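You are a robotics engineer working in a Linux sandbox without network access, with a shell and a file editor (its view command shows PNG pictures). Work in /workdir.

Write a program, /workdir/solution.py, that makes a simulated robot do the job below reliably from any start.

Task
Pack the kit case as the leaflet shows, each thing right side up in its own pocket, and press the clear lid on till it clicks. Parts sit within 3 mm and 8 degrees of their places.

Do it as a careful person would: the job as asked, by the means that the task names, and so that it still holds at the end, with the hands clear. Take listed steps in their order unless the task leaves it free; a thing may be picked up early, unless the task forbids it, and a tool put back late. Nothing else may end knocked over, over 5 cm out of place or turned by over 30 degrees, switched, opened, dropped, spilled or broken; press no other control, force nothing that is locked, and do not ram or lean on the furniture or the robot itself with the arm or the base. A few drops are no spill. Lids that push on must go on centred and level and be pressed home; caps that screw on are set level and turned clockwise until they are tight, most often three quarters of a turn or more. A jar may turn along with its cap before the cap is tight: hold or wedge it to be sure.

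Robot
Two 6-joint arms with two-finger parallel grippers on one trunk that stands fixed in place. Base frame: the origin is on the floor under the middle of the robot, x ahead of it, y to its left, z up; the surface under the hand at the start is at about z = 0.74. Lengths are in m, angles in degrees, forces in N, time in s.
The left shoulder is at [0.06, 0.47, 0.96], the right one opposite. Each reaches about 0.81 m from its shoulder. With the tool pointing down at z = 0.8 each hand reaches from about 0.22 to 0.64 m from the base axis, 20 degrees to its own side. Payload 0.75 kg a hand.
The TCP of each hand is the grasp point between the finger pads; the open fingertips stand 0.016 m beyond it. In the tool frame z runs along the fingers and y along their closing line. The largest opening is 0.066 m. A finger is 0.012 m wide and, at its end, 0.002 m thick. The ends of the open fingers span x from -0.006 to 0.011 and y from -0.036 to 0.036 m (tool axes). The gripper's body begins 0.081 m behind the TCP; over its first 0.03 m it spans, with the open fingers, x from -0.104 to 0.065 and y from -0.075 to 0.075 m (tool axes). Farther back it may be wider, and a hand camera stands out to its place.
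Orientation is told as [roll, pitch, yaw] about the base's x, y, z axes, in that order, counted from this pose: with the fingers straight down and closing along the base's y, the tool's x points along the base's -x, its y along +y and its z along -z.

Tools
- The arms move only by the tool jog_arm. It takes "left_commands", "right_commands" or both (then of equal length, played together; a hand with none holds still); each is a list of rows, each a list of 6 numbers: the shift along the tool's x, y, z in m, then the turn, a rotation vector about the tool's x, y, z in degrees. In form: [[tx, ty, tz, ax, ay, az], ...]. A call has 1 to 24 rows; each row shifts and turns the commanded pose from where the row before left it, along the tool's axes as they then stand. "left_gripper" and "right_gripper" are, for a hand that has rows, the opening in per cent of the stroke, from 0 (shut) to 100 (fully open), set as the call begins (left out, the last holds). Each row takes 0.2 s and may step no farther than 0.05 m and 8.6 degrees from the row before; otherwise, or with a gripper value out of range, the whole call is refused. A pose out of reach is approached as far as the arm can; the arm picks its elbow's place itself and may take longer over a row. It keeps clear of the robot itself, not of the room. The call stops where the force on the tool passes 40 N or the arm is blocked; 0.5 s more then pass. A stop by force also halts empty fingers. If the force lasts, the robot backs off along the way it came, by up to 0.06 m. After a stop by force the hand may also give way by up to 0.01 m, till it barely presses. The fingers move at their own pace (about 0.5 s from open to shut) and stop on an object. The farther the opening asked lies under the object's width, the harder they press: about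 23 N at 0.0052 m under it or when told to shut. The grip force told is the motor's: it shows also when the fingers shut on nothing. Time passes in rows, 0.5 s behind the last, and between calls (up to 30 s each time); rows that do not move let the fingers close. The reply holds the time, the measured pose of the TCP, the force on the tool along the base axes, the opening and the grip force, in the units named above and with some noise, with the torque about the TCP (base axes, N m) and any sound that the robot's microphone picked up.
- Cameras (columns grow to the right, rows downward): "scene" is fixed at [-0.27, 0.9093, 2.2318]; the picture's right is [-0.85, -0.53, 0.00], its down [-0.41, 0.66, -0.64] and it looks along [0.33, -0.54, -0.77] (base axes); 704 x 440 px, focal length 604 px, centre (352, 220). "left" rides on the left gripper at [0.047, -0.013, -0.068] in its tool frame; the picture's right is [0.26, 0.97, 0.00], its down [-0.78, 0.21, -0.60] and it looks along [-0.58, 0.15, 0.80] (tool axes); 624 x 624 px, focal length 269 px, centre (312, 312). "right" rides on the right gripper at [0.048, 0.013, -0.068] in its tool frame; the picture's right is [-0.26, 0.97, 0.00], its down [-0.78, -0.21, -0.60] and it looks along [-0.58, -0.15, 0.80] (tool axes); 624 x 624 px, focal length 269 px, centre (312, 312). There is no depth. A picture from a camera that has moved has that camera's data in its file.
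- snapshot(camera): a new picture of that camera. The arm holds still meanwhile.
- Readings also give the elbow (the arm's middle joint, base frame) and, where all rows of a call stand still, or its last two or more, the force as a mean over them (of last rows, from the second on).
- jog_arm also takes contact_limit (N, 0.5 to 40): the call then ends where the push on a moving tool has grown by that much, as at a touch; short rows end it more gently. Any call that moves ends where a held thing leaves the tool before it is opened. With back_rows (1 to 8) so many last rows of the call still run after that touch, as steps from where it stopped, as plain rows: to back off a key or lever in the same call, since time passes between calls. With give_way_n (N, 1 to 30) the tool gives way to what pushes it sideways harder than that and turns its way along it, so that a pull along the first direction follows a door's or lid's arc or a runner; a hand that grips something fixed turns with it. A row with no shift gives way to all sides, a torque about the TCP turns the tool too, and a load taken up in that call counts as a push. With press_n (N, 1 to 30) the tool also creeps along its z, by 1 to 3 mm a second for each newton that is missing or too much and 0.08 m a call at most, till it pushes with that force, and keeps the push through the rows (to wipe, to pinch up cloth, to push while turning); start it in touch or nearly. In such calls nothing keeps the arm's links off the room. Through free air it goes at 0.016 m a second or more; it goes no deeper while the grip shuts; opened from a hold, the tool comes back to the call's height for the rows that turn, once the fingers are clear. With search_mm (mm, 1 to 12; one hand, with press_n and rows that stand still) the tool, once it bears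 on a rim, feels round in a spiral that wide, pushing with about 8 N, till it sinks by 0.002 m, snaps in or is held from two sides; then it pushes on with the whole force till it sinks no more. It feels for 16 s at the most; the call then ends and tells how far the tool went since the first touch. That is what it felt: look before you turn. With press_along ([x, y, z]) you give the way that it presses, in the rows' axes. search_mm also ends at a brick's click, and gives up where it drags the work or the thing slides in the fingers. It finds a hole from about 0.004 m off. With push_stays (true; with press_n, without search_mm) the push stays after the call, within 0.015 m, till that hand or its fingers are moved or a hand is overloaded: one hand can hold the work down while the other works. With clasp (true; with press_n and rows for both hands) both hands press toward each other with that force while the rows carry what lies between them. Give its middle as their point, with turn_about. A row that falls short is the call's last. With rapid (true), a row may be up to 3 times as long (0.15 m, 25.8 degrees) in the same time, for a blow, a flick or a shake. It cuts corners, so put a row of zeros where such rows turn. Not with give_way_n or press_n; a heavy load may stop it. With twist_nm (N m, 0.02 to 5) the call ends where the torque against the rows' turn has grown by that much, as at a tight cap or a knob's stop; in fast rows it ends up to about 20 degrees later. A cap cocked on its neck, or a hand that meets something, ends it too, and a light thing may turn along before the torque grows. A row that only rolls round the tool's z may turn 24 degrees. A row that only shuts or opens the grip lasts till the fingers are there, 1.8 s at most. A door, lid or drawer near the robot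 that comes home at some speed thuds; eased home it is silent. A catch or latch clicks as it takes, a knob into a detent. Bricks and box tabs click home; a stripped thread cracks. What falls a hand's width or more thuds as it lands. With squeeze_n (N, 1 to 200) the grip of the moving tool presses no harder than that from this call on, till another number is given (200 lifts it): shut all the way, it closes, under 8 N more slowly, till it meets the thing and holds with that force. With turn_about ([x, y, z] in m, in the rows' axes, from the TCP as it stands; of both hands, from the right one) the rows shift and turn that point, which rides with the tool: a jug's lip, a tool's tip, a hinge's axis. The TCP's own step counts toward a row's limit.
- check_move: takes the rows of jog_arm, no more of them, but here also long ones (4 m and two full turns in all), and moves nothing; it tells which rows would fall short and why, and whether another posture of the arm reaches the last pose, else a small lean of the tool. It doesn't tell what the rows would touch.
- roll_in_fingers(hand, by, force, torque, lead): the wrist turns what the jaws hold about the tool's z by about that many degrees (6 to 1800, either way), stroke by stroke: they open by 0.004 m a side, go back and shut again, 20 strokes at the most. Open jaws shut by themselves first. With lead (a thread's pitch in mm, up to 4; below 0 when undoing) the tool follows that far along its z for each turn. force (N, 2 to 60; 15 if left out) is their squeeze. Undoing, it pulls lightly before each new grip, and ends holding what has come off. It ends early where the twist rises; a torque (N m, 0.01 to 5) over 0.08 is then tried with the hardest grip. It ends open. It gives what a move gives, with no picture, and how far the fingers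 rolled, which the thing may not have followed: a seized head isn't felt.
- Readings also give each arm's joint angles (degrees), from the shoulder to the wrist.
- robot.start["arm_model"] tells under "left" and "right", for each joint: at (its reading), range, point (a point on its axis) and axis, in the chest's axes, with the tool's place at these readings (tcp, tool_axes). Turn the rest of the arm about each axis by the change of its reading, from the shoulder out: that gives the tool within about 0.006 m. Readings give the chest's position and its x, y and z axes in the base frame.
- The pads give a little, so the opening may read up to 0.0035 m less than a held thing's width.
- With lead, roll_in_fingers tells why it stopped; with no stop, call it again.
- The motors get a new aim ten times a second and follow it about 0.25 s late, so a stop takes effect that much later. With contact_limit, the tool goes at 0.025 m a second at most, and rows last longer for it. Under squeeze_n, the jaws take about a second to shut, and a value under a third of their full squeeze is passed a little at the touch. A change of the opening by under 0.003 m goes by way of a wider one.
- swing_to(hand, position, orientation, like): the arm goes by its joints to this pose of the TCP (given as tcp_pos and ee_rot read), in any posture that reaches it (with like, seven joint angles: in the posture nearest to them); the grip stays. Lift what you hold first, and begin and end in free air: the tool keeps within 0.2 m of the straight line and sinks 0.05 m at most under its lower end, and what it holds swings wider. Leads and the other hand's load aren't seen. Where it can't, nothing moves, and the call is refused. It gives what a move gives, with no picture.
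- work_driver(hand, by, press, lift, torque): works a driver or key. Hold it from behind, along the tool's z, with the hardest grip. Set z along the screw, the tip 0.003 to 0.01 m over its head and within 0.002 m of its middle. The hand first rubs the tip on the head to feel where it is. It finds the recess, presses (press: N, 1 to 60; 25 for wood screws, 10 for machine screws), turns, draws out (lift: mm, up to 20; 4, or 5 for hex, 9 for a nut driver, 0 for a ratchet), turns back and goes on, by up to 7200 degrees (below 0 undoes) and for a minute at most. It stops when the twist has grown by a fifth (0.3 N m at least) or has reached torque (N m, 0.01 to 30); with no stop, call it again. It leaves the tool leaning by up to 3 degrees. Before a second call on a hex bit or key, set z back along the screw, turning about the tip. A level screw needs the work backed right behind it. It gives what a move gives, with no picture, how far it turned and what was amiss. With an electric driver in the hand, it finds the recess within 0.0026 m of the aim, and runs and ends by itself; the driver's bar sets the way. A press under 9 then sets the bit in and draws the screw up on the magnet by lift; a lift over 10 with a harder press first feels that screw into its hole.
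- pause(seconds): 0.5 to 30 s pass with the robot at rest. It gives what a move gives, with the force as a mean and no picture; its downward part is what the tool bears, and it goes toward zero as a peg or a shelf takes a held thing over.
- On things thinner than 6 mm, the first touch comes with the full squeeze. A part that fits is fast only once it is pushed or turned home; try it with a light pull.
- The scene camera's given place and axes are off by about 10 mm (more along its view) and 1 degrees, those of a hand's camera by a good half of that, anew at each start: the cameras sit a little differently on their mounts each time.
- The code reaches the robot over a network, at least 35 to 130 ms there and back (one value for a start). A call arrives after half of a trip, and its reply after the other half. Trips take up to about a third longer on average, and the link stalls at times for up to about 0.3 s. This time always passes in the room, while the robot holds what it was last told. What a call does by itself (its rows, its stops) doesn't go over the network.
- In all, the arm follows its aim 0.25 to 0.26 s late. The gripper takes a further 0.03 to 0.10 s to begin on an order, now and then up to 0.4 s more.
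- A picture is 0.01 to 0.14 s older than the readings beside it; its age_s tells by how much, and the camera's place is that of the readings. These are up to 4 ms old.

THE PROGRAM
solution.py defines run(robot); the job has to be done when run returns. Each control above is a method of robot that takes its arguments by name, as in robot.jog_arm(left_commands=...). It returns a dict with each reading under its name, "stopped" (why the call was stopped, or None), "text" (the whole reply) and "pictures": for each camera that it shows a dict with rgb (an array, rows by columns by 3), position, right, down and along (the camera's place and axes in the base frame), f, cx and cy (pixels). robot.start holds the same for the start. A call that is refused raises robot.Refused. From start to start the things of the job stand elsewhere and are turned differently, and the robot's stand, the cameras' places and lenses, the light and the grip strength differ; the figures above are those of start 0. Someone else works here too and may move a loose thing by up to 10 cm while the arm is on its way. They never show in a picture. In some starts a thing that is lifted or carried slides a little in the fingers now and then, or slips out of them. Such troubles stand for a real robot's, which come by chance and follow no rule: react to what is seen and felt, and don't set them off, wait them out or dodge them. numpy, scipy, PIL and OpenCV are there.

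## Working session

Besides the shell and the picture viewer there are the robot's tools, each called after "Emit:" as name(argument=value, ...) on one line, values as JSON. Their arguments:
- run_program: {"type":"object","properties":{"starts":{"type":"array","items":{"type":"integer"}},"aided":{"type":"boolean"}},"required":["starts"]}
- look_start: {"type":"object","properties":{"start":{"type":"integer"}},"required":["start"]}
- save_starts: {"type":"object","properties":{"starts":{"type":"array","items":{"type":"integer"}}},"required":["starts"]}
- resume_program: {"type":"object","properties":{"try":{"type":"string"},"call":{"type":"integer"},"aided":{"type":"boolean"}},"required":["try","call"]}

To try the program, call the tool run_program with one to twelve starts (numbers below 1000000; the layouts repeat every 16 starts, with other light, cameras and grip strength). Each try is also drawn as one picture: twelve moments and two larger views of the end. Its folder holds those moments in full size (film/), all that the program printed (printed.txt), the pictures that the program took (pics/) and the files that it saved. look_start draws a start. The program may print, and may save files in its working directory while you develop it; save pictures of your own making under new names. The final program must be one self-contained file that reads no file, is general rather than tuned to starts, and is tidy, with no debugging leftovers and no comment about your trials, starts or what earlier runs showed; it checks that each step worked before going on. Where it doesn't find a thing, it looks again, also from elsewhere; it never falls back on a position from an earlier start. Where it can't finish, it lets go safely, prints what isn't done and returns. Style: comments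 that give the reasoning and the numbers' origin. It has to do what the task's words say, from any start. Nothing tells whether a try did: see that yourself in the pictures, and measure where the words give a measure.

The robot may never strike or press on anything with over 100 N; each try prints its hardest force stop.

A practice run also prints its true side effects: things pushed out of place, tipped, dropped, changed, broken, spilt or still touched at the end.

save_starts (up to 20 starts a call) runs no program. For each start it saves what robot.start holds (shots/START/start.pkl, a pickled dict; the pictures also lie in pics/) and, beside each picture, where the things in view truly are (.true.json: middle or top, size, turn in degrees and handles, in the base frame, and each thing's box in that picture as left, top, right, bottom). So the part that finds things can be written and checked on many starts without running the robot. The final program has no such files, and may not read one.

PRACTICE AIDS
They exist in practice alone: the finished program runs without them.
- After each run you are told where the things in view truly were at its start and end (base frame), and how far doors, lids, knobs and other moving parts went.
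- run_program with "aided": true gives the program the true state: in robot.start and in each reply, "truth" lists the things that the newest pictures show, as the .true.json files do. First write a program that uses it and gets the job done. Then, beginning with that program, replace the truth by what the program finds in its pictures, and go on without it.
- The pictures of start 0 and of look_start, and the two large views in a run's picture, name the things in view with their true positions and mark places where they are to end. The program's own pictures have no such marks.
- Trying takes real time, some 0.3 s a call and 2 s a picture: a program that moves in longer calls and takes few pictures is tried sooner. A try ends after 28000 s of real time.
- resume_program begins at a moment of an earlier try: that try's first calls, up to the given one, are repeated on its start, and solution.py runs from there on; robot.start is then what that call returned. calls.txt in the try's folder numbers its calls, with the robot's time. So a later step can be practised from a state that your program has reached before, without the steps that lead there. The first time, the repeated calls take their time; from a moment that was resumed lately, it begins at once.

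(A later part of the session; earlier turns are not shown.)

```bash
cd /workdir && cat dev/src/90_job.py
```

```text
# ---------------------------------------------------------------- a part in the fingers

class Hold:
    """A part in an arm's fingers; grip is its pose in the tool's frame."""

    def __init__(self, arm, part, grip):
        self.arm, self.kind, self.upright, self.grip = arm, part.kind, part.upright, grip
        self.span = span(part.kind, inverse(grip))
        self.seated_grip = grip  # as it was when the part last came to rest in the fingers
        self.bad = False         # whether this grasp has failed to set the part in

    @property
    def place(self):
        return self.arm.tool @ self.grip

    @property
    def firm(self):
        """Whether the fingers stand as far apart as the part is wide; the pads give 1.5 mm."""
        return abs(self.arm.gap + 1.5 * MM - self.span) < 4 * MM

    @property
    def sizes(self):
        return np.r_[TRAY, LID_HEIGHT] if self.kind is LID else self.kind.sizes

    @property
    def extent(self):
        """Points all through the box that it fills, in tool axes."""
        steps = [np.linspace(0, size, int(size / 0.02) + 2) / MM for size in self.sizes]
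        return carry(self.grip, grid(*steps) - self.sizes * [0.5, 0.5, 0])

    def hides(self, view):
        place = view.tool @ self.grip
        return dark_lid_bodies(place) if self.kind is LID else [carry(place, body_points(self.kind))]

    def tool_at(self, place):
        return place @ inverse(self.grip)

    def measure(self, view, sunk=0.0):
        """Sees how the part lies in the fingers, leaving out so much of its foot as is sunk.

        It settles by 0.3 mm; if more, its weight or a push has slid it down or up, or turned it on the pads.
        """
        if not self.firm:
            raise Trouble(f"the {self.kind.name} has slipped out")
        if not self.upright:
            return  # it is only being set down, and will be looked at there
        kind, shown, expected = self.kind, ([view], [view.open]), view.tool @ self.seated_grip
        yaw = 0.3 * DEG * (not kind.round)
        fit = fit_part(kind, *shown, expected, [0.3 * MM, 0.3 * MM, 0.3 * MM, 0.2 * DEG, 0.4 * DEG, yaw], (2, 2), sunk)
        slid = best_fit(kind, *shown, expected, [MM, 0.1 * MM, 3 * MM, 0.3 * DEG, 4 * DEG, yaw], grid(0, 0, (-6, -3, 0, 3)), sunk)
        a, b = difference(expected, fit.place), difference(expected, slid.place)  # dev
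        note('   hand', view.index, fit.seen, fit.closeness, np.r_[a[:3] / MM, a[4] / DEG], '|', slid.closeness, np.r_[b[:3] / MM, b[4] / DEG], 'gap', self.arm.gap / MM)  # dev
        if slid.closeness > fit.closeness + 0.2:
            note('   SLID')  # dev
            fit, self.seated_grip = slid, inverse(view.tool) @ slid.place
        self.grip = inverse(view.tool) @ fit.place

    def line_up(self, mouth):
        """Sets the wrist so that the shoulder alone, sinking, takes the foot through the mouth.

        The wrist's short lever places the part to 0.5 mm; shoulder and elbow come to rest 1 to
        3 mm off. On an arc of one joint it does not matter where that joint comes to rest.
        """
        arm = self.arm
        joints = [1, 3, 4] if self.kind.round else [1, 3, 4, 5]
        levers = np.array([0, 0, 0, 0.17, 0.2, self.sizes[0] / 2])
        for _ in range(3):
            q = arm.joints

            def miss(values):
                q[joints] = values
                return difference(mouth, arm.true_pose(q) @ self.grip)[[0, 1, 2, 5]][:len(joints)] / MM

            q[joints] = least_squares(miss, q[joints], method="lm").x
            change = np.clip(q - arm.joints, -4 * DEG, 4 * DEG)
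            note('   line', (change * levers / MM)[3:], (self.place[2, 3] - mouth[2, 3]) / MM)  # dev
            off = np.abs(change) * levers
            if np.linalg.norm(off) < 0.7 * MM:
                break
            arm.follow([arm.joints + change * (off > 0.2 * MM)])

    def sink(self, drop):
        """Lowers the foot by the shoulder alone."""
        arm = self.arm
        change = np.eye(6)[1] * drop / np.linalg.norm((self.place[:3, 3] - SHOULDER[arm.side])[:2])
        arm.follow([arm.joints + change * share for share in (0.4, 0.7, 1)], free=False)

    def bear(self, aim, lead, radius=0.0):
        """The shoulder leans on the foot while the wrist takes it over the aim, or once round it.

        lead is how far the foot would sink if free; blocked, each millimetre pushes with 0.8 N.
        """
        arm, q = self.arm, self.arm.joints
        if arm.command is None:
            arm.anchor()
        middle, width = arm.dead_band(q)
        _, axes, points = chain(arm.side, q)
        slopes = np.cross(axes, self.place[:3, 3] - points)
        angles = np.arange(11) * 45 * DEG
        around = np.c_[np.cos(angles), np.sin(angles), 0 * angles] * np.c_[[0.7] + [1] * 8 + [0.5, 0]]
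        off = np.r_[(aim - self.place)[:2, 3], 0 if self.kind.round else difference(self.place, aim)[5]]
        wrist = np.linalg.solve(np.c_[slopes[3:, :2], axes[3:, 2]].T, (off + (radius * around if radius else np.zeros((3, 3)))).T).T
        commands = np.tile(backward(arm.side, arm.command), (len(wrist), 1))
        commands[:, 1] = q[1] + middle[1] + width[1] - lead / slopes[1, 2]
        ways = np.sign(np.diff(wrist, axis=0, prepend=0) if radius else wrist) * [1, 1, 0]
        ways[-1] = 0
        commands[:, 3:] = q[3:] + middle[3:] + wrist + ways * width[3:]
        arm.send(commands)


# ---------------------------------------------------------------- the job

class Packer(Bench):
    def sight(self, part, views):
        """Corrects a loose part's place from close views of it."""
        kind, axes = part.kind, part.place[:3, :3]
        masks = [view.without([] if part.fallen else self.scene.bodies([part]), 2) for view in views]
        lean = 3 * DEG * (lean_of(part.place) > DEG)
        doubt = np.r_[ON_TABLE[:3] @ np.abs(axes), [lean, lean, ON_TABLE[5]] @ np.abs(axes) * [1, 1, not kind.round]]
        fit = best_fit(kind, views, masks, part.place, doubt, grid(*[(-4, 0, 4)] * 2, 0) @ axes)
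        d = difference(part.place, fit.place)  # dev
        note('   sight', views[-1].index, fit.hits, fit.share, d[:3] / MM, d[3:] / DEG)  # dev
        if fit.share < 0.5:
            self.scene.refuted.append(part)
            raise Trouble(f"the {kind.name} is not as it was")
        part.place = fit.place

    def take(self, move, part):
        arm, kind, self.last_place = move.arm, part.kind, part.place[:2, 3]

        def wanted():
            return part.place @ move.take @ move.grasp

        self.travel(arm, raised(wanted(), part.points[:, 2].max() - carry(wanted(), [PAD])[0, 2] + 22 * MM))
        views = [look(arm)]
        self.sight(part, views)
        for _ in range(2):
            arm.reach(wanted(), 2 * MM, opening(kind, move.grasp, move.spare))
            views.append(look(arm))
            self.sight(part, views)
            off = (arm.tool - wanted())[:3, 3]
            if abs(off[2]) < 1.5 * MM and np.linalg.norm(off) < 3 * MM:
                break
        arm.set_gap(0)
        # Closing squares the part up between the pads, but leaves its place along them.
        view = look(arm)
        guess = view.tool @ small_move(difference(view.tool, wanted()) * [1, 0, 1, 0, 1, 0]) @ inverse(move.grasp)
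        doubt = [MM, MM, 0.3 * MM, 0.5 * DEG, 0.3 * DEG, DEG * (not kind.round)]
        fit = best_fit(kind, [view], [view.open], guess, doubt, grid((-2, 0, 2), 0, 0))
        d = difference(guess, fit.place)  # dev
        note('   off', off[:3] / MM, 'held', view.index, fit.seen, fit.closeness, d[:3] / MM, d[3:] / DEG, 'gap', arm.gap / MM)  # dev
        hold = Hold(arm, part, inverse(view.tool) @ fit.place)
        if not hold.firm:
            raise Trouble(f"the fingers did not get the {kind.name}")
        arm.hold = hold
        self.scene.forget(part)

    def bring(self, hold, place):
        self.travel(hold.arm, hold.tool_at(place))
        view = look(hold.arm)
        hold.measure(view)
        return view

    def let_go(self, hold, spare):
        hold.arm.set_gap(min(hold.span + spare, FULL_GAP))
        hold.arm.hold = None
        hold.arm.go(raised(hold.arm.tool, HOVER))

    def set_down(self, hold, place):
        arm, kind = hold.arm, hold.kind
        view = self.bring(hold, raised(place, 0.025))
        if hold.upright:
            around = carry(place, rectangle(*hold.sizes[:2] + 10 * MM, 0, 3 * MM)[:, :3])
            hidden = hold.hides(view) + self.scene.bodies(lid_height=LID_HEIGHT) + [self.scene.case_body()]
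            mat = view.pick(view.painted(dimmed(MAT, 0.5)), around, view.without(hidden, 3))
            note('   spot', view.index, len(mat), mat.mean())  # dev
            if len(mat) > 10 and mat.mean() < 0.25:
                self.scene.failed_spots.append(place[:2, 3])
                raise Trouble(f"the spot for the {kind.name} is not free")

        def off():
            return middle_of(kind, hold.place) - middle_of(kind, place)

        arm.go(hold.tool_at(raised(place, -MM)), 0.008, free=False)
        for _ in range(2):
            if off()[2] > 1.5 * MM:
                arm.go(raised(arm.tool, -2 * MM - off()[2]), free=False)
        note('   down', off() / MM, difference(place, hold.place)[3:] / DEG)  # dev
        if off()[2] > 6 * MM:
            self.scene.failed_spots.append(place[:2, 3])
            raise Trouble(f"something is under the {kind.name}")
        arm.relax()
        turned = about_z(turn_vector((hold.place @ inverse(place))[:3, :3])[2]) @ place[:3, :3]
        self.scene.note(Part(kind, round_middle(kind, middle_of(kind, place) + off() * [1, 1, 0], turned)))
        self.let_go(hold, SPARE_AT_PICK)

    def sight_case(self, views, hold=None):
        """The case's pose as close views show it."""
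        case, through_lid = self.scene.case, bool(hold) and hold.kind is LID
        own = case.outline()

        def outline(eye):
            """Under the lid no pocket is open, but the packed parts show through it."""
            parts = [(pocket.content, part_outline(pocket.kind, carry(inverse(pocket.content), [eye])[0]))
                     for pocket in case.pockets if through_lid]
            return np.vstack([own] + [moved(place, edges[edges[:, 2] > POCKET_DEPTH]) for place, edges in parts])

        hidden = [] if through_lid else self.scene.bodies()
        masks = [view.without(hidden + (hold.hides(view) if hold else []), 3) for view in views]
        doubt = [3 * MM, 3 * MM, MM, 0.3 * DEG, 0.3 * DEG, DEG]
        fit = Fit(views, masks, outline, case.place, doubt, COARSE)
        if fit.share < 0.45:  # it may have been nudged
            fit = max([fit] + [Fit(views, masks, outline, case.place @ pose(shift), doubt, COARSE)
                               for shift in grid(*[(-6, 0, 6)] * 2, 0)], key=lambda fit: fit.hits)
        d = difference(case.place, fit.place)  # dev
        note('   case', views[-1].index, fit.hits, fit.share, d[:3] / MM, d[3:] / DEG)  # dev
        if fit.share < 0.33:
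            raise Trouble("the case is not where it was")
        case.place = levelled(fit.place, FOAM_TOP)
        return fit.place

    def enter(self, hold, in_case):
        """Brings the foot well into a mouth, given in the case's frame; returns the mouth as last seen.

        The bevels guide a foot in from 2 mm off under a push of 5 to 10 N. On the lip a foot reads
        up to 3 mm deep, as the foam and the arm give.
        """
        arm, kind = hold.arm, hold.kind
        views = [self.bring(hold, raised(self.scene.case.place @ in_case, 0.04))]
        mouth = self.sight_case(views, hold) @ in_case

        def depth():
            return -difference(mouth, hold.place)[2]

        for attempt, shift in enumerate([(0, 0), (0, 0), (2, 0), (-2, 0), (0, 2), (0, -2)]):
            for _ in range(3):
                off = difference(raised(mouth, 5 * MM), hold.place)
                if abs(off[2]) > 2.5 * MM or np.linalg.norm(off[:2]) > 3 * MM:
                    arm.go(hold.tool_at(raised(mouth, 5 * MM)))
            views = views[:attempt == 0] + [look(arm)]
            hold.measure(views[-1], 2 * MM)  # so near, the foot's edge is not told from the pocket's
            if lean_of(inverse(mouth) @ hold.place) > 3 * DEG:  # it has turned in the fingers
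                arm.go(hold.tool_at(raised(mouth, 5 * MM)))
            mouth = self.sight_case(views, hold) @ in_case
            aim = mouth @ pose(grid(*shift, 0)[0])
            inside = np.clip(sink_depth(inverse(hold.grip)) - MM, LEAST_DEPTH, 6 * MM)
            hold.line_up(aim)
            hold.sink(4 * MM - depth())
            note('   sink', difference(mouth, hold.place)[:3] / MM, arm.reply[arm.side + '_force'], 'inside', inside / MM)  # dev
            stage = -1  # dev
            for lead, radius in ((6, 0), (7, 0), (6, 1.5), (13, 0)):
                if depth() < inside:
                    hold.bear(aim, lead * MM, radius * MM)
                    stage += 1  # dev
                    note('   bear', stage, difference(mouth, hold.place)[:3] / MM, arm.reply[arm.side + '_force'])  # dev
            if depth() >= inside:
                pressed = arm.tool
                arm.relax()
                hold.measure(look(arm), max(depth(), 0) + 2 * MM)
                note('   ATTEMPT', kind.name, attempt, stage, depth() / MM)  # dev
                if -difference(mouth, pressed @ hold.grip)[2] >= inside - 1.5 * MM:  # else it only slid up
                    return mouth
        hold.bad = True
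        raise Trouble(f"the {kind.name} does not go in")

    def insert(self, hold, leave, pocket):
        arm, kind = hold.arm, hold.kind
        pocket.tried = True
        mouth = self.enter(hold, pocket.place @ leave)
        deepest = sink_depth(inverse(hold.grip))
        if difference(mouth, hold.place)[2] > 2 * MM - deepest:
            arm.go(hold.tool_at(raised(mouth, -deepest)), 0.004, free=False)
        note('   deep', difference(mouth, hold.place)[:3] / MM, deepest / MM)  # dev
        pocket.filled = True
        self.let_go(hold, SPARE_AT_RELEASE)
        view = look(arm)
        seat = self.sight_case([view]) @ raised(pocket.place, -POCKET_DEPTH)
        shown = [view], [view.without(self.scene.bodies([pocket]), 2)]
        fit = fit_part(kind, *shown, seat, [1.5 * MM, 1.5 * MM, 0.5 * MM, 0.5 * DEG, 0.5 * DEG, 2 * DEG * (not kind.round)],
                       FINE, POCKET_DEPTH)
        d = difference(seat, fit.place)  # dev
        note('   check', view.index, fit.seen, fit.share, fit.closeness, d[:3] / MM, d[3:] / DEG)  # dev
        pocket.filled = fit.share > 0.5 and np.linalg.norm(difference(seat, fit.place)[:3]) < 2.5 * MM
        if not pocket.filled:
            raise Trouble(f"the {kind.name} does not seem to sit in its pocket")

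    def put_lid_on(self, hold, leave):
        """Sets the lid round the foam and presses till it clicks, which takes 8 to 15 N."""
        arm = hold.arm
        arm.sounds = ""
        mouth = self.enter(hold, leave)
        for force in (8, 13, 18, 25):
            if "snap" not in arm.sounds:
                arm.command = None
                arm.call(arm.robot.jog_arm, **{arm.side + "_commands": [[0] * 6] * 10}, press_n=force,
                         press_along=(-arm.tool[2, :3]).tolist())
                note('   press', force, difference(mouth, hold.place) / np.repeat([MM, DEG], 3), arm.reply[arm.side + '_force'], arm.sounds)  # dev
        if "snap" not in arm.sounds:
            hold.bad = True
            raise Trouble("the lid does not click")
        arm.relax()
        self.scene.closed = True
        self.scene.note(Part(LID, self.scene.goal(LID)))
        self.let_go(hold, SPARE_AT_PICK)
        look(arm)  # dev

    def back_off(self):
        """Lifts the working hand clear. It keeps a part that it holds well, and lets go of all else."""
        arm = self.working
        if arm is not None:
            arm.relax()
            if arm.hold:
                self.last_place = arm.tool[:2, 3]
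            if not (arm.hold and arm.hold.firm):
                self.scene.lid_lost |= bool(arm.hold) and arm.hold.kind is LID
                arm.hold = None
                arm.set_gap(min(arm.gap + 10 * MM, FULL_GAP))
            arm.go(raised(arm.tool, 0.04 + 0.04 * self.scene.lid_lost))

    def choose(self):
        """The part to take next, and how: the leaflet's next, unless another has to be moved first."""
        scene, arms = self.scene, list(self.arms.values())
        kind = scene.next_kind
        for part in scene.loose:
            if part.fallen or (part.kind not in (kind, RING) and soon_hemmed_in(arms, scene, part)):
                move = plan_move(arms, scene, part, direct=part.kind is kind)
                if move:
                    return move, part
        parts = [part for part in scene.loose + [scene.lid] if part and part.kind is kind]
        plans = [(move, part) for part in parts for move in [plan_move(arms, scene, part)] if move]
        if plans:
            return min(plans, key=lambda plan: plan[0].cost)
        for part in parts:
            near = sorted((other for other in scene.loose if other is not part and other.kind is not RING),
                          key=lambda other: np.linalg.norm((other.place - part.place)[:2, 3]))[:3]
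            for group in [group for size in (1, 2, 3) for group in combinations(near, size)]:
                for other in group if can_be_taken(arms, scene, part, list(group)) else []:
                    move = plan_move(arms, scene, other, direct=False)
                    if move:
                        return move, other
        raise Trouble(f"no {kind.name} is in {'reach' if parts else 'sight'}")

    def advance(self):
        """Does the next step of the leaflet, or takes a part a stage nearer to its place."""
        scene = self.scene
        if self.hold is None:
            move, part = self.choose()
            note(part.kind.name, move.arm.side, 'tilt', round(np.arcsin((part.place @ move.take @ move.grasp)[2, 0]) / DEG), 'lean', round(lean_of(part.place) / DEG), 'cost', move.cost, 'relay' * (move.spot is not None), part.place[:2, 3] / MM, 't', max(a.reply['time'] for a in self.arms.values()))  # dev
            self.take(move, part)
        hold = self.hold
        move = plan_move(list(self.arms.values()), scene, hold, direct=hold.kind is scene.next_kind and not hold.bad)
        if move is None:
            raise Trouble(f"there is no place in reach for the {hold.kind.name}")
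        note('   move', move.cost, move.spot is not None and move.spot[:2, 3] / MM, 'J', move.arm.joints_for(hold.tool_at((scene.goal(hold.kind) if move.spot is None else move.spot) @ move.leave)) / DEG)  # dev
        if move.spot is not None:
            self.set_down(hold, move.spot @ move.leave)
            if not hold.upright and lean_of(move.spot) < DEG:
                self.survey()  # shows whether the right end has come up
        elif hold.kind is LID:
            self.put_lid_on(hold, move.leave)
        else:
            self.insert(hold, move.leave, scene.next_pocket(hold.kind))
            if scene.next_kind is LID:
                self.survey()  # all must be right before the lid locks it in

    def pack(self):
        """Works through the leaflet; after any trouble it takes stock and goes on from what it finds."""
        for last in (False, False, True):
            try:
                self.scene.take_stock(self.calibrate())
                break
            except Trouble as trouble:
                note('TROUBLE', trouble)  # dev
                if last:
                    raise
        note('found', len(self.scene.loose), self.scene.lid is not None, self.scene.leaflet is not None)  # dev
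        moves, troubles, unsure = Counter(), Counter(), False
        while not self.scene.closed:
            step = sum(pocket.filled for pocket in self.scene.case.pockets)
            moves[step] += 1
            try:
                if unsure:
                    self.back_off()
                    self.survey()
                    unsure = False
                self.advance()
            except Trouble as trouble:
                note('TROUBLE', trouble)  # dev
                dump()  # dev
                troubles[step] += 1
                unsure = True
                if troubles[step] > 6:
                    raise
            if moves[step] > 20:
                raise Trouble("the work does not get on")

    def put_aside(self):
        """Sets what is still held down on a free spot; failing that, lowers it where it is till it touches."""
        self.back_off()
        hold = self.hold
        if hold is None:
            return
        move = plan_move(list(self.arms.values()), self.scene, hold, direct=False)
        if move is not None:
            self.set_down(hold, move.spot @ move.leave)
            return
        drop = self.scene.terrain().headroom(carry(hold.arm.tool, hold.extent))
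        hold.arm.go(raised(hold.arm.tool, -max(drop, 0)), 0.008, free=False)
        self.let_go(hold, SPARE_AT_PICK)


def run(robot):
    packer = Packer(robot)
    steps = [packer.rest]
    try:
        packer.pack()
    except Trouble as trouble:
        unpacked = [pocket.kind.name for pocket in packer.scene.case.pockets if not pocket.filled]
        print(f"Stopped because {trouble}. Not done: {', '.join(unpacked + ['the lid'])}.")
        steps.insert(0, packer.put_aside)
    for step in steps:
        try:
            step()
        except Trouble as trouble:
            print(f"While clearing the hands, {trouble}.")
    if packer.scene.closed:
        print("All parts are seen in their pockets, and the lid has clicked.")
```

```bash
cd /workdir && cat dev/src/10_base.py dev/src/20_arm.py
```

```text
"""Packs the kit case in the leaflet's order and presses its clear lid on.

The pockets leave 0.75 mm a side, while the arms are read some 10 mm and several degrees off.
So each arm is first calibrated against the case, whose pockets make a good target. Then every
part is found, taken, measured in the fingers, lined up over its pocket, set in and checked.
Lengths are in m and angles in radians, unless a comment says otherwise.
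"""
from collections import Counter
from functools import lru_cache
from itertools import combinations

import cv2
import numpy as np
from scipy.optimize import least_squares
from scipy.spatial.transform import Rotation

MM = 0.001
DEG = np.pi / 180
TABLE = 0.74  # The world is laid so that the table has this height; calibration takes up the rest.
SIDES = ("left", "right")


class Trouble(Exception):
    """A step did not work; the text says what was seen or felt."""


# ---------------------------------------------------------------- poses

def turn(vector):
    return Rotation.from_rotvec(np.reshape(vector, (-1, 3))).as_matrix().reshape(np.shape(vector) + (3,))


def turn_vector(rotation):
    return Rotation.from_matrix(rotation).as_rotvec()


def about_z(angle):
    return turn(np.multiply.outer(angle, [0, 0, 1.0]))


def about_y(angle):
    return turn(np.multiply.outer(angle, [0, 1.0, 0]))


def pose(position=(0, 0, 0), rotation=np.eye(3)):
    """A 4 x 4 pose, or a stack of them."""
    position = np.asarray(position, float)
    out = np.zeros(np.broadcast_shapes(position.shape[:-1], rotation.shape[:-2]) + (4, 4))
    out[..., :3, :3], out[..., :3, 3], out[..., 3, 3] = rotation, position, 1
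    return out


def level_pose(x, y, z, yaw=0.0):
    return pose([x, y, z], about_z(yaw))


def raised(place, height):
    return pose(np.multiply.outer(height, [0, 0, 1.0])) @ place


def inverse(place):
    return np.linalg.inv(place)


def carry(place, points):
    """Points given in a pose's own frame, in the frame that the pose stands in."""
    return np.asarray(points) @ np.swapaxes(place[..., :3, :3], -1, -2) + place[..., None, :3, 3]


def small_move(six):
    return pose(six[:3], turn(six[3:]))


def difference(a, b):
    """The shift and turn, in a's axes, that lead from pose a to pose b."""
    step = inverse(a) @ b
    return np.r_[step[:3, 3], turn_vector(step[:3, :3])]


def yaw_of(place):
    return np.arctan2(place[1, 0], place[0, 0])


def levelled(place, z):
    return level_pose(*place[:2, 3], z, yaw_of(place))


def lean_of(place):
    return np.arccos(np.clip(place[2, 2], -1, 1))


def grid(*axes):
    """All combinations of shifts along x, y and z, given in mm."""
    return np.stack(np.meshgrid(*axes), -1).reshape(-1, 3) * MM


FINGERS_DOWN = np.diag([-1.0, 1.0, -1.0])


def hand_rotation(heading, tilt):
    """The fingers close along a level line; the camera looks, and the tips lean, toward heading."""
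    return about_z(heading) @ about_y(-tilt) @ FINGERS_DOWN


# ---------------------------------------------------------------- the arm's geometry
# Links and joint ranges as robot.start["arm_model"] gives them; the ranges are kept a little
# short, the elbow short of straight (11 degrees) and the wrist's pitch short of its singularity.

SHOULDER = {"left": np.array([0.06, 0.47, 0.96]), "right": np.array([0.06, -0.47, 0.96])}
UPPER_ARM, FOREARM, HAND = np.array([0.06, 0, 0.3]), 0.3, 0.2
JOINTS_LOW = np.array([-165, -95, 24, -165, 14, -171]) * DEG
JOINTS_HIGH = np.array([165, 69.2, 168, 165, 121, 171]) * DEG


def chain(side, q):
    """The tool's pose, and each joint's axis and a point on it; q may be a stack of postures."""
    swung = about_z(q[..., 0])
    upper = swung @ about_y(q[..., 1])
    fore = upper @ about_y(q[..., 2])
    rolled = fore @ about_z(q[..., 3])
    hand = rolled @ about_y(q[..., 4])
    elbow = SHOULDER[side] + upper @ UPPER_ARM
    wrist = elbow + fore[..., 2] * FOREARM
    axes = np.array([swung[..., 2], swung[..., 1], swung[..., 1], fore[..., 2], rolled[..., 1], hand[..., 2]])
    points = np.array(np.broadcast_arrays(SHOULDER[side], SHOULDER[side], elbow, wrist, wrist, wrist))
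    return pose(wrist + hand[..., 2] * HAND, hand @ about_z(q[..., 5])), axes, points


def reach_to(place):
    """The level distance from the nearer shoulder."""
    return min(np.linalg.norm((place[:3, 3] - SHOULDER[side])[:2]) for side in SIDES)


def forward(side, q):
    return chain(side, q)[0]


def backward(side, tool):
    """Elbow-up joint angles for a tool pose or a stack of them; too far a pose straightens the elbow."""
    wrist = tool[..., :3, 3] - tool[..., :3, 2] * HAND - SHOULDER[side]
    swing = np.arctan2(wrist[..., 1], wrist[..., 0])
    out, up = np.hypot(wrist[..., 0], wrist[..., 1]), wrist[..., 2]
    span, upper = np.hypot(out, up), np.linalg.norm(UPPER_ARM)
    cosine = np.clip((upper ** 2 + span ** 2 - FOREARM ** 2) / (2 * upper * span), -1, 1)
    lean = np.arctan2(out, up) - np.arccos(cosine)
    fore = np.arctan2(out - upper * np.sin(lean), up - upper * np.cos(lean))
    lift = lean - np.arctan2(UPPER_ARM[0], UPPER_ARM[2])
    m = np.swapaxes(about_z(swing) @ about_y(fore), -1, -2) @ tool[..., :3, :3]
    return np.stack([swing, lift, fore - lift, np.arctan2(m[..., 1, 2], m[..., 0, 2]),
                     np.arccos(np.clip(m[..., 2, 2], -1, 1)), np.arctan2(m[..., 2, 1], -m[..., 2, 0])], -1)


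# ---------------------------------------------------------------- the gripper's shape
# Measured in its own and the other hand's camera, in tool axes (mm). A finger's sections from tip
# to root: z, x from and to, and how far its inner and outer face lie beyond half the opening.

FINGER = np.array([(16, -2, 8, 0, 2), (-20, -14, 18, 3, 17), (-35, -19, 22, 4.5, 24),
                   (-53, -26, 28, 6, 28), (-60, -25, 26, 7, 28)]) * MM
TIP = np.array([3, 0, 16]) * MM
BLOCKS = np.array([((-40, 32), (-80, 80), (-105, -75)),      # rail
                   ((-118, -60), (-33, 33), (-142, -93)),    # block on the far side
                   ((43, 67), (-27, 27), (-97, -73)),        # hand camera
                   ((-40, 40), (-40, 40), (-220, -105))]) * MM  # wrist
FULL_GAP = 0.0661


def finger_corners(gap, sign):
    return np.array([(x, sign * (gap / 2 + y), z) for z, x0, x1, y0, y1 in FINGER
                     for x in (x0, x1) for y in (y0, y1)])


def block_points(block):
    """Points round the two faces of a block that lie across the fingers."""
    xs, ys = (np.linspace(low, high, int((high - low) / 0.012) + 2) for low, high in block[:2])
    return [(x, y, z) for z in block[2] for x in xs for y in ys if x in (xs[0], xs[-1]) or y in (ys[0], ys[-1])]


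HOUSING = np.vstack([block_points(block) for block in BLOCKS])


@lru_cache
def gripper_points(gap):
    """Points all over the gripper, close enough together that no part fits between them."""
    points = []
    for z in np.r_[16:-20:-4, -20:-61:-8] * MM:
        x0, x1, y0, y1 = (np.interp(-z, -FINGER[:, 0], FINGER[:, k]) for k in range(1, 5))
        points += [(x, sign * (gap / 2 + y), z) for x in np.linspace(x0, x1, 4)
                   for y in (y0, (y0 + y1) / 2, y1) for sign in (-1, 1)]
    return np.vstack([points, HOUSING])


STAND_FRONT, STAND_TOP = 0.188, 0.912  # where check_move finds the robot's stand, and 12 mm to spare


def leeway(side, q):
    """How far the joints may turn till one ends or the hand meets the stand; below 0 is out of reach."""
    points = carry(forward(side, q), HOUSING[::2])
    clear = np.maximum(points[..., 0] - STAND_FRONT, points[..., 2] - STAND_TOP).min(-1)
    return np.minimum(np.minimum(q - JOINTS_LOW, JOINTS_HIGH - q).min(-1), clear / HAND)


# ---------------------------------------------------------------- moving an arm
# A joint sticks until its command leads it by more than its friction, and gravity shifts that dead
# band. Measured by moving to and fro all over the table, in degrees: the band's half width, and
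# what each metre of the arm's weighted lever adds to that width and to the band's middle.

FRICTION = np.array([0.16, 0.55, 0.6, 0.14, 0.24, 0.2]) * DEG
FRICTION_PER_LEVER = np.array([0, 0.85, 0, 0, 0, 0]) * DEG
SAG_PER_LEVER = np.array([0, -1.9, -0.8, -4.0, -2.2, 0]) * DEG
STILL = 0.03 * DEG  # Less than the readings resolve: such a joint is left stuck.
ROW_SHIFT, ROW_TURN, CALL_ROWS = 0.048, 8.3 * DEG, 24  # just inside what jog_arm takes


def read_tool(side, reply):
    rotation = Rotation.from_euler("xyz", reply[side + "_ee_rot"], degrees=True).as_matrix()
    return pose(reply[side + "_tcp_pos"], rotation @ FINGERS_DOWN)


def read_camera(picture):
    axes = np.array([picture["right"], picture["down"], picture["along"]]).T
    return pose(picture["position"], Rotation.from_matrix(axes).as_matrix())


class Arm:
    """One arm, told where to go in true world poses.

    The truth differs from the readings by an offset in each joint, a small move of the arm's
    base and one of the camera on its mount: 18 numbers, which calibration fills in.
    """

    def __init__(self, robot, side):
        self.robot, self.side, self.reply = robot, side, robot.start
        self.read_mount = inverse(read_tool(side, robot.start)) @ read_camera(robot.start["pictures"][side])
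        self.errors = np.zeros(18)
        self.mat_colour = None    # the table's mat in this hand's camera
        self.hold = None          # what the fingers hold
        self.sounds = ""          # all that was heard during this arm's calls
        self.command = None       # the pose that the next row starts from; None after a stop
        self.bias = np.zeros(6)   # what the friction model lacks at present, learnt move by move

    def true_pose(self, q, errors=None):
        errors = self.errors if errors is None else errors
        return self._base(errors) @ forward(self.side, q + errors[:6])

    def camera_pose(self, q, errors=None):
        errors = self.errors if errors is None else errors
        return self.true_pose(q, errors) @ self.read_mount @ small_move(errors[12:])

    def joints_for(self, tool):
        return backward(self.side, inverse(self._base(self.errors)) @ tool) - self.errors[:6]

    def _base(self, errors):
        return pose(SHOULDER[self.side]) @ small_move(errors[6:12]) @ pose(-SHOULDER[self.side])

    @property
    def joints(self):
        return backward(self.side, read_tool(self.side, self.reply))

    @property
    def tool(self):
        return self.true_pose(self.joints)

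    @property
    def gap(self):
        return self.reply[self.side + "_finger_gap"]

    def dead_band(self, q):
        """The middle and the half width of the range of leads at which the joints stay stuck."""
        tool, axes, points = chain(self.side, q)
        shoulder, elbow, wrist = points[1], points[2], points[3]
        masses = ((1, 0.6, (shoulder + elbow) / 2), (2, 0.6, (elbow + wrist) / 2),
                  (5, 1.0, (wrist + tool[:3, 3]) / 2))
        lever = sum(mass * -np.cross(axes, centre - points)[:, 2] * (np.arange(6) <= last)
                    for last, mass, centre in masses)
        return SAG_PER_LEVER * lever + self.bias, FRICTION + FRICTION_PER_LEVER * np.abs(lever)

    def call(self, control, **arguments):
        try:
            self.reply = control(**arguments)
        except self.robot.Refused as refusal:
            raise Trouble(f"the {self.side} arm refused: {refusal}") from None
        self.sounds += str(self.reply.get("heard", ""))
        if self.reply["stopped"] or "out of reach" in self.reply["text"]:
            self.command = None
            note('   STOP', self.reply['stopped'], self.reply['text'].split('chest axes')[-1][60:400], self.reply['text'].split('time:')[0][:200])  # dev
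        if self.reply["stopped"]:
            raise Trouble(f"the {self.side} arm {self.reply['stopped']}")

    def anchor(self):
        """Rows are relative; swing_to sets a known command, here one that holds the arm still."""
        self.bias = np.zeros(6)
        q = self.joints
        target = forward(self.side, np.clip(q + self.dead_band(q)[0], JOINTS_LOW - 2 * DEG, JOINTS_HIGH))
        angles = Rotation.from_matrix(target[:3, :3] @ FINGERS_DOWN).as_euler("xyz", degrees=True)
        try:
            self.call(self.robot.swing_to, hand=self.side, position=target[:3, 3].tolist(), orientation=angles.tolist())
            self.command = target
        except Trouble:
            note('   ANCHOR FAILED')  # dev
            self.command = read_tool(self.side, self.reply)  # near enough: the next move's error is learnt

    def send(self, commands, gap=None, **options):
        """Plays joint commands, one a row, as far as they are in reach."""
        rows = []
        for q in commands:
            target = forward(self.side, q)
            step = difference(self.command, target)
            count = int(max(np.linalg.norm(step[:3]) / ROW_SHIFT, np.linalg.norm(step[3:]) / ROW_TURN)) + 1
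            part = turn(step[3:] / count)
            shift = step[:3] / count
            for _ in range(count):
                rows.append(np.r_[shift, step[3:] / count / DEG].tolist())
                shift = part.T @ shift
            self.command = target
        if gap is not None:
            options[self.side + "_gripper"] = float(np.clip(100 * gap / FULL_GAP, 0, 100))
        for first in range(0, len(rows), CALL_ROWS):
            if self.command is not None:
                self.call(self.robot.jog_arm, **{self.side + "_commands": rows[first:first + CALL_ROWS]}, **options)

    def follow(self, path, gap=None, free=True, **options):
        """Leads each joint along the path by the edge of its dead band, then eases it to the middle.

        A joint that need not move keeps its command. In free air, what is left of the error
        teaches the bias.
        """
        if self.command is None:
            self.anchor()
        at, way, kept, commands = self.joints, np.zeros(6), backward(self.side, self.command), []
        for q in path:
            moving = np.abs(q - at) > STILL
            way, at = np.where(moving, np.sign(q - at), way), np.where(moving, q, at)
            middle, width = self.dead_band(q)
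            commands.append(np.where(way == 0, kept, q + middle + way * width))
        self.send(commands + [commands[-1], commands[-1] - way * width], gap, **options)
        if free and self.command is not None:
            self.bias += 0.5 * np.clip(path[-1] - self.joints, -0.6 * DEG, 0.6 * DEG) * (way != 0)

    def straight(self, goal, speed=0.02, start=None):
        """Joint angles along a straight line, speed metres a row, the last row a short one."""
        start = self.tool if start is None else start
        step = difference(start, goal)
        count = int(max(np.linalg.norm(step[:3]) / speed, np.linalg.norm(step[3:]) / (7 * DEG))) + 1
        shares = np.arange(1, count + 1) / count
        if count > 1:
            shares = np.r_[shares[:-1], 1 - 0.25 / count, 1]
        path = self.joints_for(np.array([start @ small_move(step * share) for share in shares]))
        return list(np.clip(path, JOINTS_LOW - 3 * DEG, JOINTS_HIGH + 0.8 * DEG))

    def go(self, goal, speed=0.02, gap=None, **options):
        self.follow(self.straight(goal, speed), gap, **options)

    def reach(self, goal, within, gap=None):
        """Goes there, and makes up for what friction has left, up to twice."""
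        self.go(goal, gap=gap)
        for _ in range(2):
            if np.linalg.norm(self.tool[:3, 3] - goal[:3, 3]) > within:
                self.go(goal)

    def set_gap(self, gap, **options):
        """Works the fingers alone; two still rows and the call's own wait give them their time."""
        if self.command is None:
            self.anchor()
        self.send([backward(self.side, self.command)] * 2, gap, **options)

    def relax(self):
        """Takes all push out of the joints, where they stand."""
        q = self.joints
        if self.command is None:
            self.anchor()
        else:
            self.send([q + self.dead_band(q)[0]])
```

```bash
cd /workdir && cat dev/src/30_view.py dev/src/40_case.py
```

```text
# ---------------------------------------------------------------- pictures

def sample(image, pixels):
    """Values of an image at an array of (column, row) places of two or more dimensions."""
    flat = np.ascontiguousarray(pixels, np.float32).reshape(pixels.shape[0], -1, 2)
    values = cv2.remap(image, flat, None, cv2.INTER_LINEAR, borderValue=0)
    return values.reshape(pixels.shape[:-1] + image.shape[2:])


def turned_cells(yaw, cell, size):
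    """Where the cells of a square template lie in a frame that is turned by yaw about its middle."""
    return np.dstack([(np.indices((size, size)).T - (size - 1) / 2) * cell, np.zeros((size, size))]) @ about_z(yaw)


class View:
    """One picture of a hand camera, with the joint angles that it was taken at."""

    def __init__(self, arm, picture, gap):
        self.arm = arm
        self.joints = backward(arm.side, read_camera(picture) @ inverse(arm.read_mount))
        self.rgb = picture["rgb"]
        self.focal = picture["f"]
        self.centre = np.array([picture["cx"], picture["cy"]]) - 0.5  # pixel middles count from 0
        self.gap, self._paints = gap, {}
        self.update()

    def update(self):
        """Takes over the arm's latest calibration, and marks what the fingers hide."""
        self.tool, self.camera = self.arm.true_pose(self.joints), self.arm.camera_pose(self.joints)
        self.open = self.without([carry(self.tool, finger_corners(self.gap, sign)) for sign in (-1, 1)], 6,
                                 np.pad(np.ones(np.subtract(self.rgb.shape[:2], 6), np.uint8), 3))

    def project(self, points):
        """Pixels of world points; those behind the camera land far outside the picture."""
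        local = (points - self.camera[:3, 3]) @ self.camera[:3, :3]
        return local[..., :2] / np.maximum(local[..., 2:], 0.004) * self.focal + self.centre

    def without(self, bodies, border, mask=None):
        """The mask of open pixels, less the convex bodies (sets of world points) and a border."""
        mask = (self.open if mask is None else mask).copy()
        for points in bodies:
            ahead = (points - self.camera[:3, 3]) @ self.camera[:3, 2] > 0.004
            if ahead.sum() > 2:
                hull = cv2.convexHull(np.clip(self.project(points[ahead]), -5000, 5000).round().astype(np.int32))
                cv2.fillConvexPoly(mask, hull, 0)
                cv2.polylines(mask, [hull], True, 0, 2 * border + 1)
        return mask

    def painted(self, paint):
        """1 where the picture has that paint, else 0."""
        if paint not in self._paints:
            balanced = cv2.GaussianBlur(self.rgb * (MAT_TINT / self.arm.mat_colour).astype(np.float32), (3, 3), 0.6)
            hue, saturation, value = cv2.split(cv2.cvtColor(balanced, cv2.COLOR_RGB2HSV))
            self._paints[paint] = np.any([((hue - h0) % 360 <= h1 - h0) & (saturation >= s0) & (saturation <= s1)
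                                          & (value >= v0) & (value <= v1) for (h0, h1), (s0, s1), (v0, v1) in paint], 0)
        return self._paints[paint].astype(np.float32)

    def pick(self, image, points, mask):
        """The image's values at those world points that the mask leaves open."""
        pixels = self.project(points)[None]
        return sample(image, pixels)[sample(mask, pixels) > 0]

    def from_above(self, image, corner, size, cell, height):
        """The image as it lies on a level plane: columns run along x and rows along y from corner."""
        lens = np.array([[self.focal, 0, self.centre[0]], [0, self.focal, self.centre[1]], [0, 0, 1]])
        plane = np.c_[[cell, 0, 0], [0, cell, 0], np.r_[corner, height] - self.camera[:3, 3]]
        mapping = lens @ self.camera[:3, :3].T @ plane
        out = cv2.warpPerspective(image, mapping, size, flags=cv2.INTER_LINEAR | cv2.WARP_INVERSE_MAP)
        ahead = np.add.outer(mapping[2, 1] * np.arange(size[1]), mapping[2, 0] * np.arange(size[0])) + mapping[2, 2]
        out[ahead < 0.02] = 0
        return out


def look(arm):
    return View(arm, arm.robot.snapshot(camera=arm.side)["pictures"][arm.side], arm.gap)


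# ---------------------------------------------------------------- fitting outlines to edges
# An outline is an array with a row for each point: its place and tangent in the thing's own frame,
# and +1 or -1 where the right or left of the tangent (seen from above) must be the brighter, else 0.

COARSE, FINE = (9, 7, 5, 4, 3, 2, 2), (4, 3, 2, 2)  # search widths (pixels) from a rough and from a good guess


def circle(radius, z, count=32, centre=(0, 0), sign=0):
    angle = np.arange(count) * 2 * np.pi / count
    c, s, one = np.cos(angle), np.sin(angle), np.ones(count)
    return np.c_[centre[0] + radius * c, centre[1] + radius * s, z * one, -s, c, 0 * one, sign * one]


def segment(start, end, count, sign=0):
    """Points along a straight edge, clear of its two corners."""
    start, run = np.asarray(start, float), np.subtract(end, start)
    places = start + np.outer((np.arange(count) + 1) / (count + 1), run)
    return np.c_[places, np.tile(np.r_[run / np.linalg.norm(run), sign], (count, 1))]


def corners(length, width, z, centre=(0, 0)):
    return np.array([(centre[0] + a * length / 2, centre[1] + b * width / 2, z)
                     for a, b in ((1, -1), (1, 1), (-1, 1), (-1, -1))])


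def rectangle(length, width, z, spacing, centre=(0, 0), sign=0):
    points = corners(length, width, z, centre)
    return np.vstack([segment(a, b, max(3, int(np.linalg.norm(b - a) / spacing)), sign)
                      for a, b in zip(points, np.roll(points, -1, 0))])


def moved(place, outline):
    return np.c_[carry(place, outline[:, :3]), outline[:, 3:6] @ place[:3, :3].T, outline[:, 6]]


def find_edges(view, mask, place, outline, reach):
    """Looks reach pixels to either side of each outline point for the best edge.

    Returns for the points in open view: their world places, the image normals, the edges'
    offsets in pixels and their contrast as a share of the brightness there.
    """
    points, tangents = carry(place, outline[:, :3]), outline[:, 3:6] @ place[:3, :3].T
    pixels = view.project(points)
    along = view.project(points + 0.1 * MM * tangents) - pixels
    along /= np.linalg.norm(along, axis=1, keepdims=True) + 1e-12
    normals = np.c_[-along[:, 1], along[:, 0]]
    seen = sample(mask, pixels[:, None] + normals[:, None] * np.array([-2, 0, 2])[:, None]).min(1) > 0
    points, pixels, along, normals, signs = (a[seen] for a in (points, pixels, along, normals, outline[:, 6]))
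    if not seen.any():
        return points, normals, np.zeros(0), np.zeros(0)
    steps = np.arange(-reach - 2, reach + 2.01, 0.5)
    line = pixels[:, None] + normals[:, None] * steps[:, None]
    profile = sum(sample(view.rgb, line + k * along[:, None]).astype(float) for k in (-1, 0, 1)) / 3
    rise = profile[:, 4:] + profile[:, 3:-1] - profile[:, 1:-3] - profile[:, :-4]
    step = np.where(signs[:, None] == 0, np.sqrt((rise ** 2).mean(2)), signs[:, None] * rise.mean(2)) / 2
    step = np.maximum(step, 0) * (sample(mask, line[:, 2:-2]) > 0)
    steps = steps[2:-2]
    peak = (step[:, 1:-1] >= step[:, :-2]) & (step[:, 1:-1] > step[:, 2:])
    best = (step[:, 1:-1] * peak * np.exp(-0.5 * (steps[1:-1] / reach) ** 2)).argmax(1) + 1
    rows = np.arange(len(best))
    before, top, after = (step[rows, best + k] for k in (-1, 0, 1))
    offsets = steps[best] + 0.25 * (after - before) / np.maximum(2 * top - before - after, 1e-6)
    contrast = top * peak[rows, best - 1] / (profile[rows, best + 2].mean(1) + 25)
    return points, normals, np.clip(offsets, -reach - 1, reach + 1), contrast


class Fit:
    """Moves a thing's pose until its outline lies on the edges in one or more views.

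    outline_from(eye) gives the outline as seen from a place in the thing's frame. doubt holds the
    expected error of the first guess, three shifts and three turns in the thing's axes; 0 holds
    one fast. reaches are the search widths in pixels, from coarse to fine.
    """

    def __init__(self, views, masks, outline_from, guess, doubt, reaches, least_contrast=0.06):
        self.place = guess
        prior = 1 / np.maximum(doubt, 1e-7) ** 2
        for reach in reaches:
            slopes, offsets, contrast = self._measure(views, masks, outline_from, reach)
            clear = np.clip(contrast / least_contrast - 1, 0, 1)
            so_far, move = difference(guess, self.place), np.zeros(6)
            noise = max(0.4, reach / 4)
            for spread in (2, 1.4, 1, 1):  # ever less patience with edges that belong to other things
                weights = clear / (1 + ((offsets - slopes @ move) / (spread * noise)) ** 2) ** 2 / noise ** 2
                self.information = slopes.T @ (slopes * weights[:, None])
                move = np.linalg.solve(self.information + np.diag(prior),
                                       slopes.T @ (weights * offsets) - prior * so_far)
            self.place = self.place @ small_move(move)
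        self.seen = len(offsets)
        misses = np.abs(offsets - slopes @ move)[contrast > least_contrast]
        self.hits = int((misses < 1.0).sum())
        self.closeness = np.exp(-(misses / 0.8) ** 2).sum() / max(self.seen, 1)
        self.share = self.hits / max(self.seen, 1)

    def _measure(self, views, masks, outline_from, reach):
        found = []
        for view, mask in zip(views, masks):
            outline = outline_from((inverse(self.place) @ view.camera)[:3, 3])
            points, normals, offsets, contrast = find_edges(view, mask, self.place, outline, reach)
            local = (points - view.camera[:3, 3]) @ view.camera[:3, :3]
            pull = np.c_[normals, -(normals * local[:, :2]).sum(1) / local[:, 2]] * view.focal / local[:, 2:]
            pull = pull @ view.camera[:3, :3].T @ self.place[:3, :3]
            found.append((np.c_[pull, np.cross(carry(inverse(self.place), points), pull)], offsets, contrast))
        return (np.concatenate(column) for column in zip(*found))


# ---------------------------------------------------------------- the case
# Its frame has the origin in the middle of the foam's top, x along the long side and y toward the
# row of boxes. Sizes (mm) were measured from many calibrated pictures of the empty case.

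FOAM, TRAY = (260 * MM, 170 * MM), (268 * MM, 178 * MM)
FOAM_TOP, TRAY_RIM, POCKET_DEPTH = TABLE + 22 * MM, TABLE + 12 * MM, 12 * MM
PLAY = 0.72 * MM  # between a part and its pocket, a side


def paint(hue=(0, 360), saturation=(0, 1), value=(0, 9)):
    """A range of colours in a picture that is balanced by the table's mat, whose value is 1.

    Adding paints gives one that covers them all.
    """
    return ((hue, saturation, value),)


def dimmed(paints, shade):
    """The same paints, down to that share of the light."""
    return tuple((hue, saturation, (low * shade, high)) for hue, saturation, (low, high) in paints)


class Kind:
    """A sort of part: a block of length x width x height (mm), or with no width a round one.

    top is the paint of its top face and flank any other paint that it shows; spot, if any, the paint
    and radius of a patch in the middle of its top. bevel is that of its edges, cap the height of its
    lid; mark is a circle (radius) or a rectangle (length and width) in the middle of its top.
    """

    def __init__(self, name, length, width, height, top, flank=(), spot=None, bevel=0.5, cap=0.0, mark=()):
        self.name, self.round, self.top, self.paints, self.spot = name, width is None, top, top + flank, spot
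        self.length, self.width, self.height = self.sizes = np.array([length, width or length, height]) * MM
        self.bevel, self.cap, self.mark = bevel * MM, cap * MM, np.multiply(mark, MM)

    def outside(self, x, y):
        """How far places in its frame lie outside its outline, seen from above."""
        if self.round:
            return np.hypot(x, y) - self.length / 2
        return np.maximum(np.abs(x) - self.length / 2, np.abs(y) - self.width / 2)


# Each paint is two to three times as wide as the spread of that colour over lights and cameras.
MAT, MAT_TINT = paint((190, 214), (0.15, 0.36), (0.66, 1.3)), np.array([0.76, 0.91, 1.0])
DARK, WHITE = paint(value=(0, 0.56)), paint(saturation=(0, 0.13), value=(1.05, 9))
BRASS = paint((34, 70), (0.2, 1), (0.6, 9)) + paint((34, 140), (0, 0.3), (1.2, 9)) + WHITE  # it mirrors the lamps
RED = Kind("red switch box", 72, 20, 23, paint((-10, 12), (0.35, 1), (0.75, 9)), paint((-10, 12), (0.5, 1), (0.3, 9)))
BROWN = Kind("brown switch box", 72, 20, 23, paint((13, 33), (0.2, 0.7), (0.45, 1.02)), paint((13, 33), (0.3, 0.8), (0.2, 1)))
BLUE = Kind("blue switch box", 72, 20, 23, paint((208, 230), (0.45, 1), (0.9, 9)), paint((208, 230), (0.55, 1), (0.3, 9)))
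PACK = Kind("controller pack", 40, 26, 23, WHITE, spot=(paint((208, 235), (0.3, 1), (0.4, 1.2)), 5), mark=(16.4, 10.1))
TIN = Kind("cable tin", 50, None, 24, paint((115, 155), (0.22, 1), (0.5, 9)), WHITE, bevel=1.2, cap=8)
SEAT = Kind("ball seat", 44, None, 22, DARK, spot=(DARK, 9), bevel=0.1, mark=(17.9,))
BALL = Kind("ball", 34, None, 34, paint((250, 285), (0.25, 1), (0.4, 9)))
LUBE = Kind("lube pot", 28, None, 28, paint((44, 70), (0.25, 1), (0.95, 9)), WHITE, bevel=1, cap=9)
VIAL = Kind("screw vial", 19, None, 40, paint((13, 38), (0.33, 1), (0.98, 9)), WHITE, bevel=1, cap=9.8)
KNOB = Kind("knob", 22, None, 22, BRASS, paint((34, 70), (0.4, 1), (0.2, 9)), bevel=1, mark=(6.4,),
            spot=(DARK + paint(saturation=(0, 0.35), value=(0, 0.9)), 5))
LEG = Kind("tenting leg", 16, None, 34, DARK, WHITE, bevel=1, cap=3.6)
RING = Kind("spare ring", 42, None, 5, DARK, spot=(MAT, 8))  # not on the leaflet: only to be kept clear of
BOXES = (RED, BLUE, BROWN)
# Plain colours first: what they explain can no longer be taken for a part of a like colour.
SEARCH_ORDER = BOXES + (PACK, TIN, BALL, SEAT, LUBE, KNOB, VIAL, RING, LEG)


class Pocket:
    def __init__(self, kind, x, y, yaw=0.0):
        self.kind, self.filled = kind, False
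        self.tried = False  # whether a part has been brought here
        self.place = level_pose(x * MM, y * MM, 0, yaw)
        self.content = raised(self.place, -POCKET_DEPTH)  # where its part sits within the play

    def outline(self):
        """The pocket's lip in the case's frame: dark inside, bright foam outside."""
        kind = self.kind
        lip = (circle(kind.length / 2 + PLAY, 0, sign=1) if kind.round else
               rectangle(kind.length + 2 * PLAY, kind.width + 2 * PLAY, 0, 4 * MM, sign=1))
        return moved(self.place, lip)


class Case:
    def __init__(self):
        self.place = None
        # In the leaflet's order: its steps 2, 3 and 4.
        self.pockets = [Pocket(RED, -85.35, 60.25), Pocket(BROWN, 0, 60.25), Pocket(BLUE, 85.35, 60.25),
                        Pocket(TIN, 6.0, 0), Pocket(SEAT, -52.2, 0), Pocket(BALL, -102.4, 0),
                        Pocket(PACK, 62.2, 0, 90 * DEG), Pocket(PACK, 104.4, 0, 90 * DEG),
                        Pocket(LUBE, 106.4, -60.2), Pocket(VIAL, 71.3, -60.2),
                        *(Pocket(KNOB, x, -60.2) for x in (39.15, 7.0)),
                        *(Pocket(LEG, x, -60.2) for x in (-24.1, -52.2, -80.3, -108.4))]

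    def outline(self):
        return np.vstack([rectangle(*FOAM, 0, 5 * MM, sign=-1)]
                         + [pocket.outline() for pocket in self.pockets if not pocket.filled])

    def fit(self, view, guess, doubt, reaches, mask=None):
        outline = self.outline()
        return Fit([view], [view.open if mask is None else mask], lambda eye: outline, guess, doubt, reaches)

    def _pattern(self, yaw, cell, size):
        """Bright foam, dark empty pockets and dark tray from above, and where the pattern counts."""
        local = turned_cells(yaw, cell, size)
        beyond = (np.abs(local[..., :2]) - np.array(FOAM) / 2).max(2)
        pattern, counts = np.where(beyond < 0, 1, -1).astype(np.float32), beyond < 5 * MM
        for pocket in self.pockets:
            own = carry(inverse(pocket.place), local)
            out = pocket.kind.outside(own[..., 0], own[..., 1])
            pattern[out < 0] = -1
            counts &= (out > 3 * MM) | (not pocket.filled)
        return (pattern - pattern[counts].mean()) * counts

    def search(self, view, mask=None):
        """Finds the case anywhere in a view, by its pattern and then by its edges; else None."""
        cell, size, corner = 3 * MM, 113, np.array([0.0, -0.7])
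        grey = np.log(view.rgb.mean(2, dtype=np.float32) + 15)
        top = view.from_above(grey, corner, (330, 440), cell, FOAM_TOP)
        seen = view.from_above((view.open if mask is None else mask).astype(np.float32), corner, (330, 440), cell, FOAM_TOP) > 0.99
        around = cv2.blur(top * seen, (25, 25)) / (cv2.blur(seen.astype(np.float32), (25, 25)) + 1e-3)
        relief = np.clip(top - around, -0.2, 0.2) * seen
        matches = []
        for yaw in np.arange(0, 360, 4) * DEG:
            _, score, _, at = cv2.minMaxLoc(cv2.matchTemplate(relief, self._pattern(yaw, cell, size), cv2.TM_CCORR))
            matches.append((score, *(corner + (np.array(at) + (size - 1) / 2) * cell), yaw))
        fits = [self.fit(view, level_pose(x, y, FOAM_TOP, yaw), ROUGH_CASE, COARSE, mask)
                for _, x, y, yaw in sorted(matches, reverse=True)[:4]]
        best = max(fits, key=lambda fit: fit.hits)
        return best if best.hits > 80 and best.share > 0.6 else None


# The task gives some millimetres and up to 6 degrees for an arm that is not calibrated.
ROUGH_CASE = np.array([0.015, 0.015, 0.015, 0.08, 0.08, 0.08])
ERROR_SIZES = np.repeat([2 * DEG, 2 * DEG, 5 * MM, 0.5 * DEG, 6 * MM, 0.5 * DEG], 3)


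class Calibration:
    """Solves for both arms' errors and the case's place from sightings of the case."""

    def __init__(self, arms):
        self.arms, self.sightings = arms, []

    def add(self, view, fit):
        """Keeps where the case lies from the camera, weighted by how well the picture tells it."""
        floor = np.diag(np.repeat([0.1 * MM, 0.03 * DEG], 3) ** 2)  # the readings' own steadiness
        spread = np.linalg.inv(fit.information + np.diag(1 / ROUGH_CASE ** 2)) + floor
        self.sightings.append((view.arm, view.joints, inverse(view.camera) @ fit.place,
                               np.linalg.cholesky(np.linalg.inv(spread)).T))

    def solve(self, case):
        """Updates the arms and the case. Sound sightings fit within 6 of their sigmas, and the errors within 3."""
        def errors_of(arm, values):
            return values[:18] if arm.side == "left" else values[18:36]

        def misfits(values):
            place = level_pose(*values[36:38], FOAM_TOP, values[38])
            return np.array([weight @ difference(arm.camera_pose(q, errors_of(arm, values)) @ seen, place)
                             for arm, q, seen, weight in self.sightings])

        start = np.r_[self.arms["left"].errors, self.arms["right"].errors, case.place[:2, 3], yaw_of(case.place)]
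        values = least_squares(lambda v: np.r_[misfits(v).ravel(), v[:36] / np.tile(ERROR_SIZES, 2)], start,
                               x_scale=0.01, ftol=1e-4).x
        note('calibration', len(self.sightings), np.sqrt((misfits(values) ** 2).mean(1)).max(), np.abs(values[:36] / np.tile(ERROR_SIZES, 2)).max()) if len(self.sightings) % 8 == 0 else 0  # dev
        if np.sqrt((misfits(values) ** 2).mean(1)).max() > 25 or np.abs(values[:36] / np.tile(ERROR_SIZES, 2)).max() > 6:
            raise Trouble("the views of the case do not agree")
        for arm in self.arms.values():
            arm.errors = errors_of(arm, values)
        case.place = level_pose(*values[36:38], FOAM_TOP, values[38])
```

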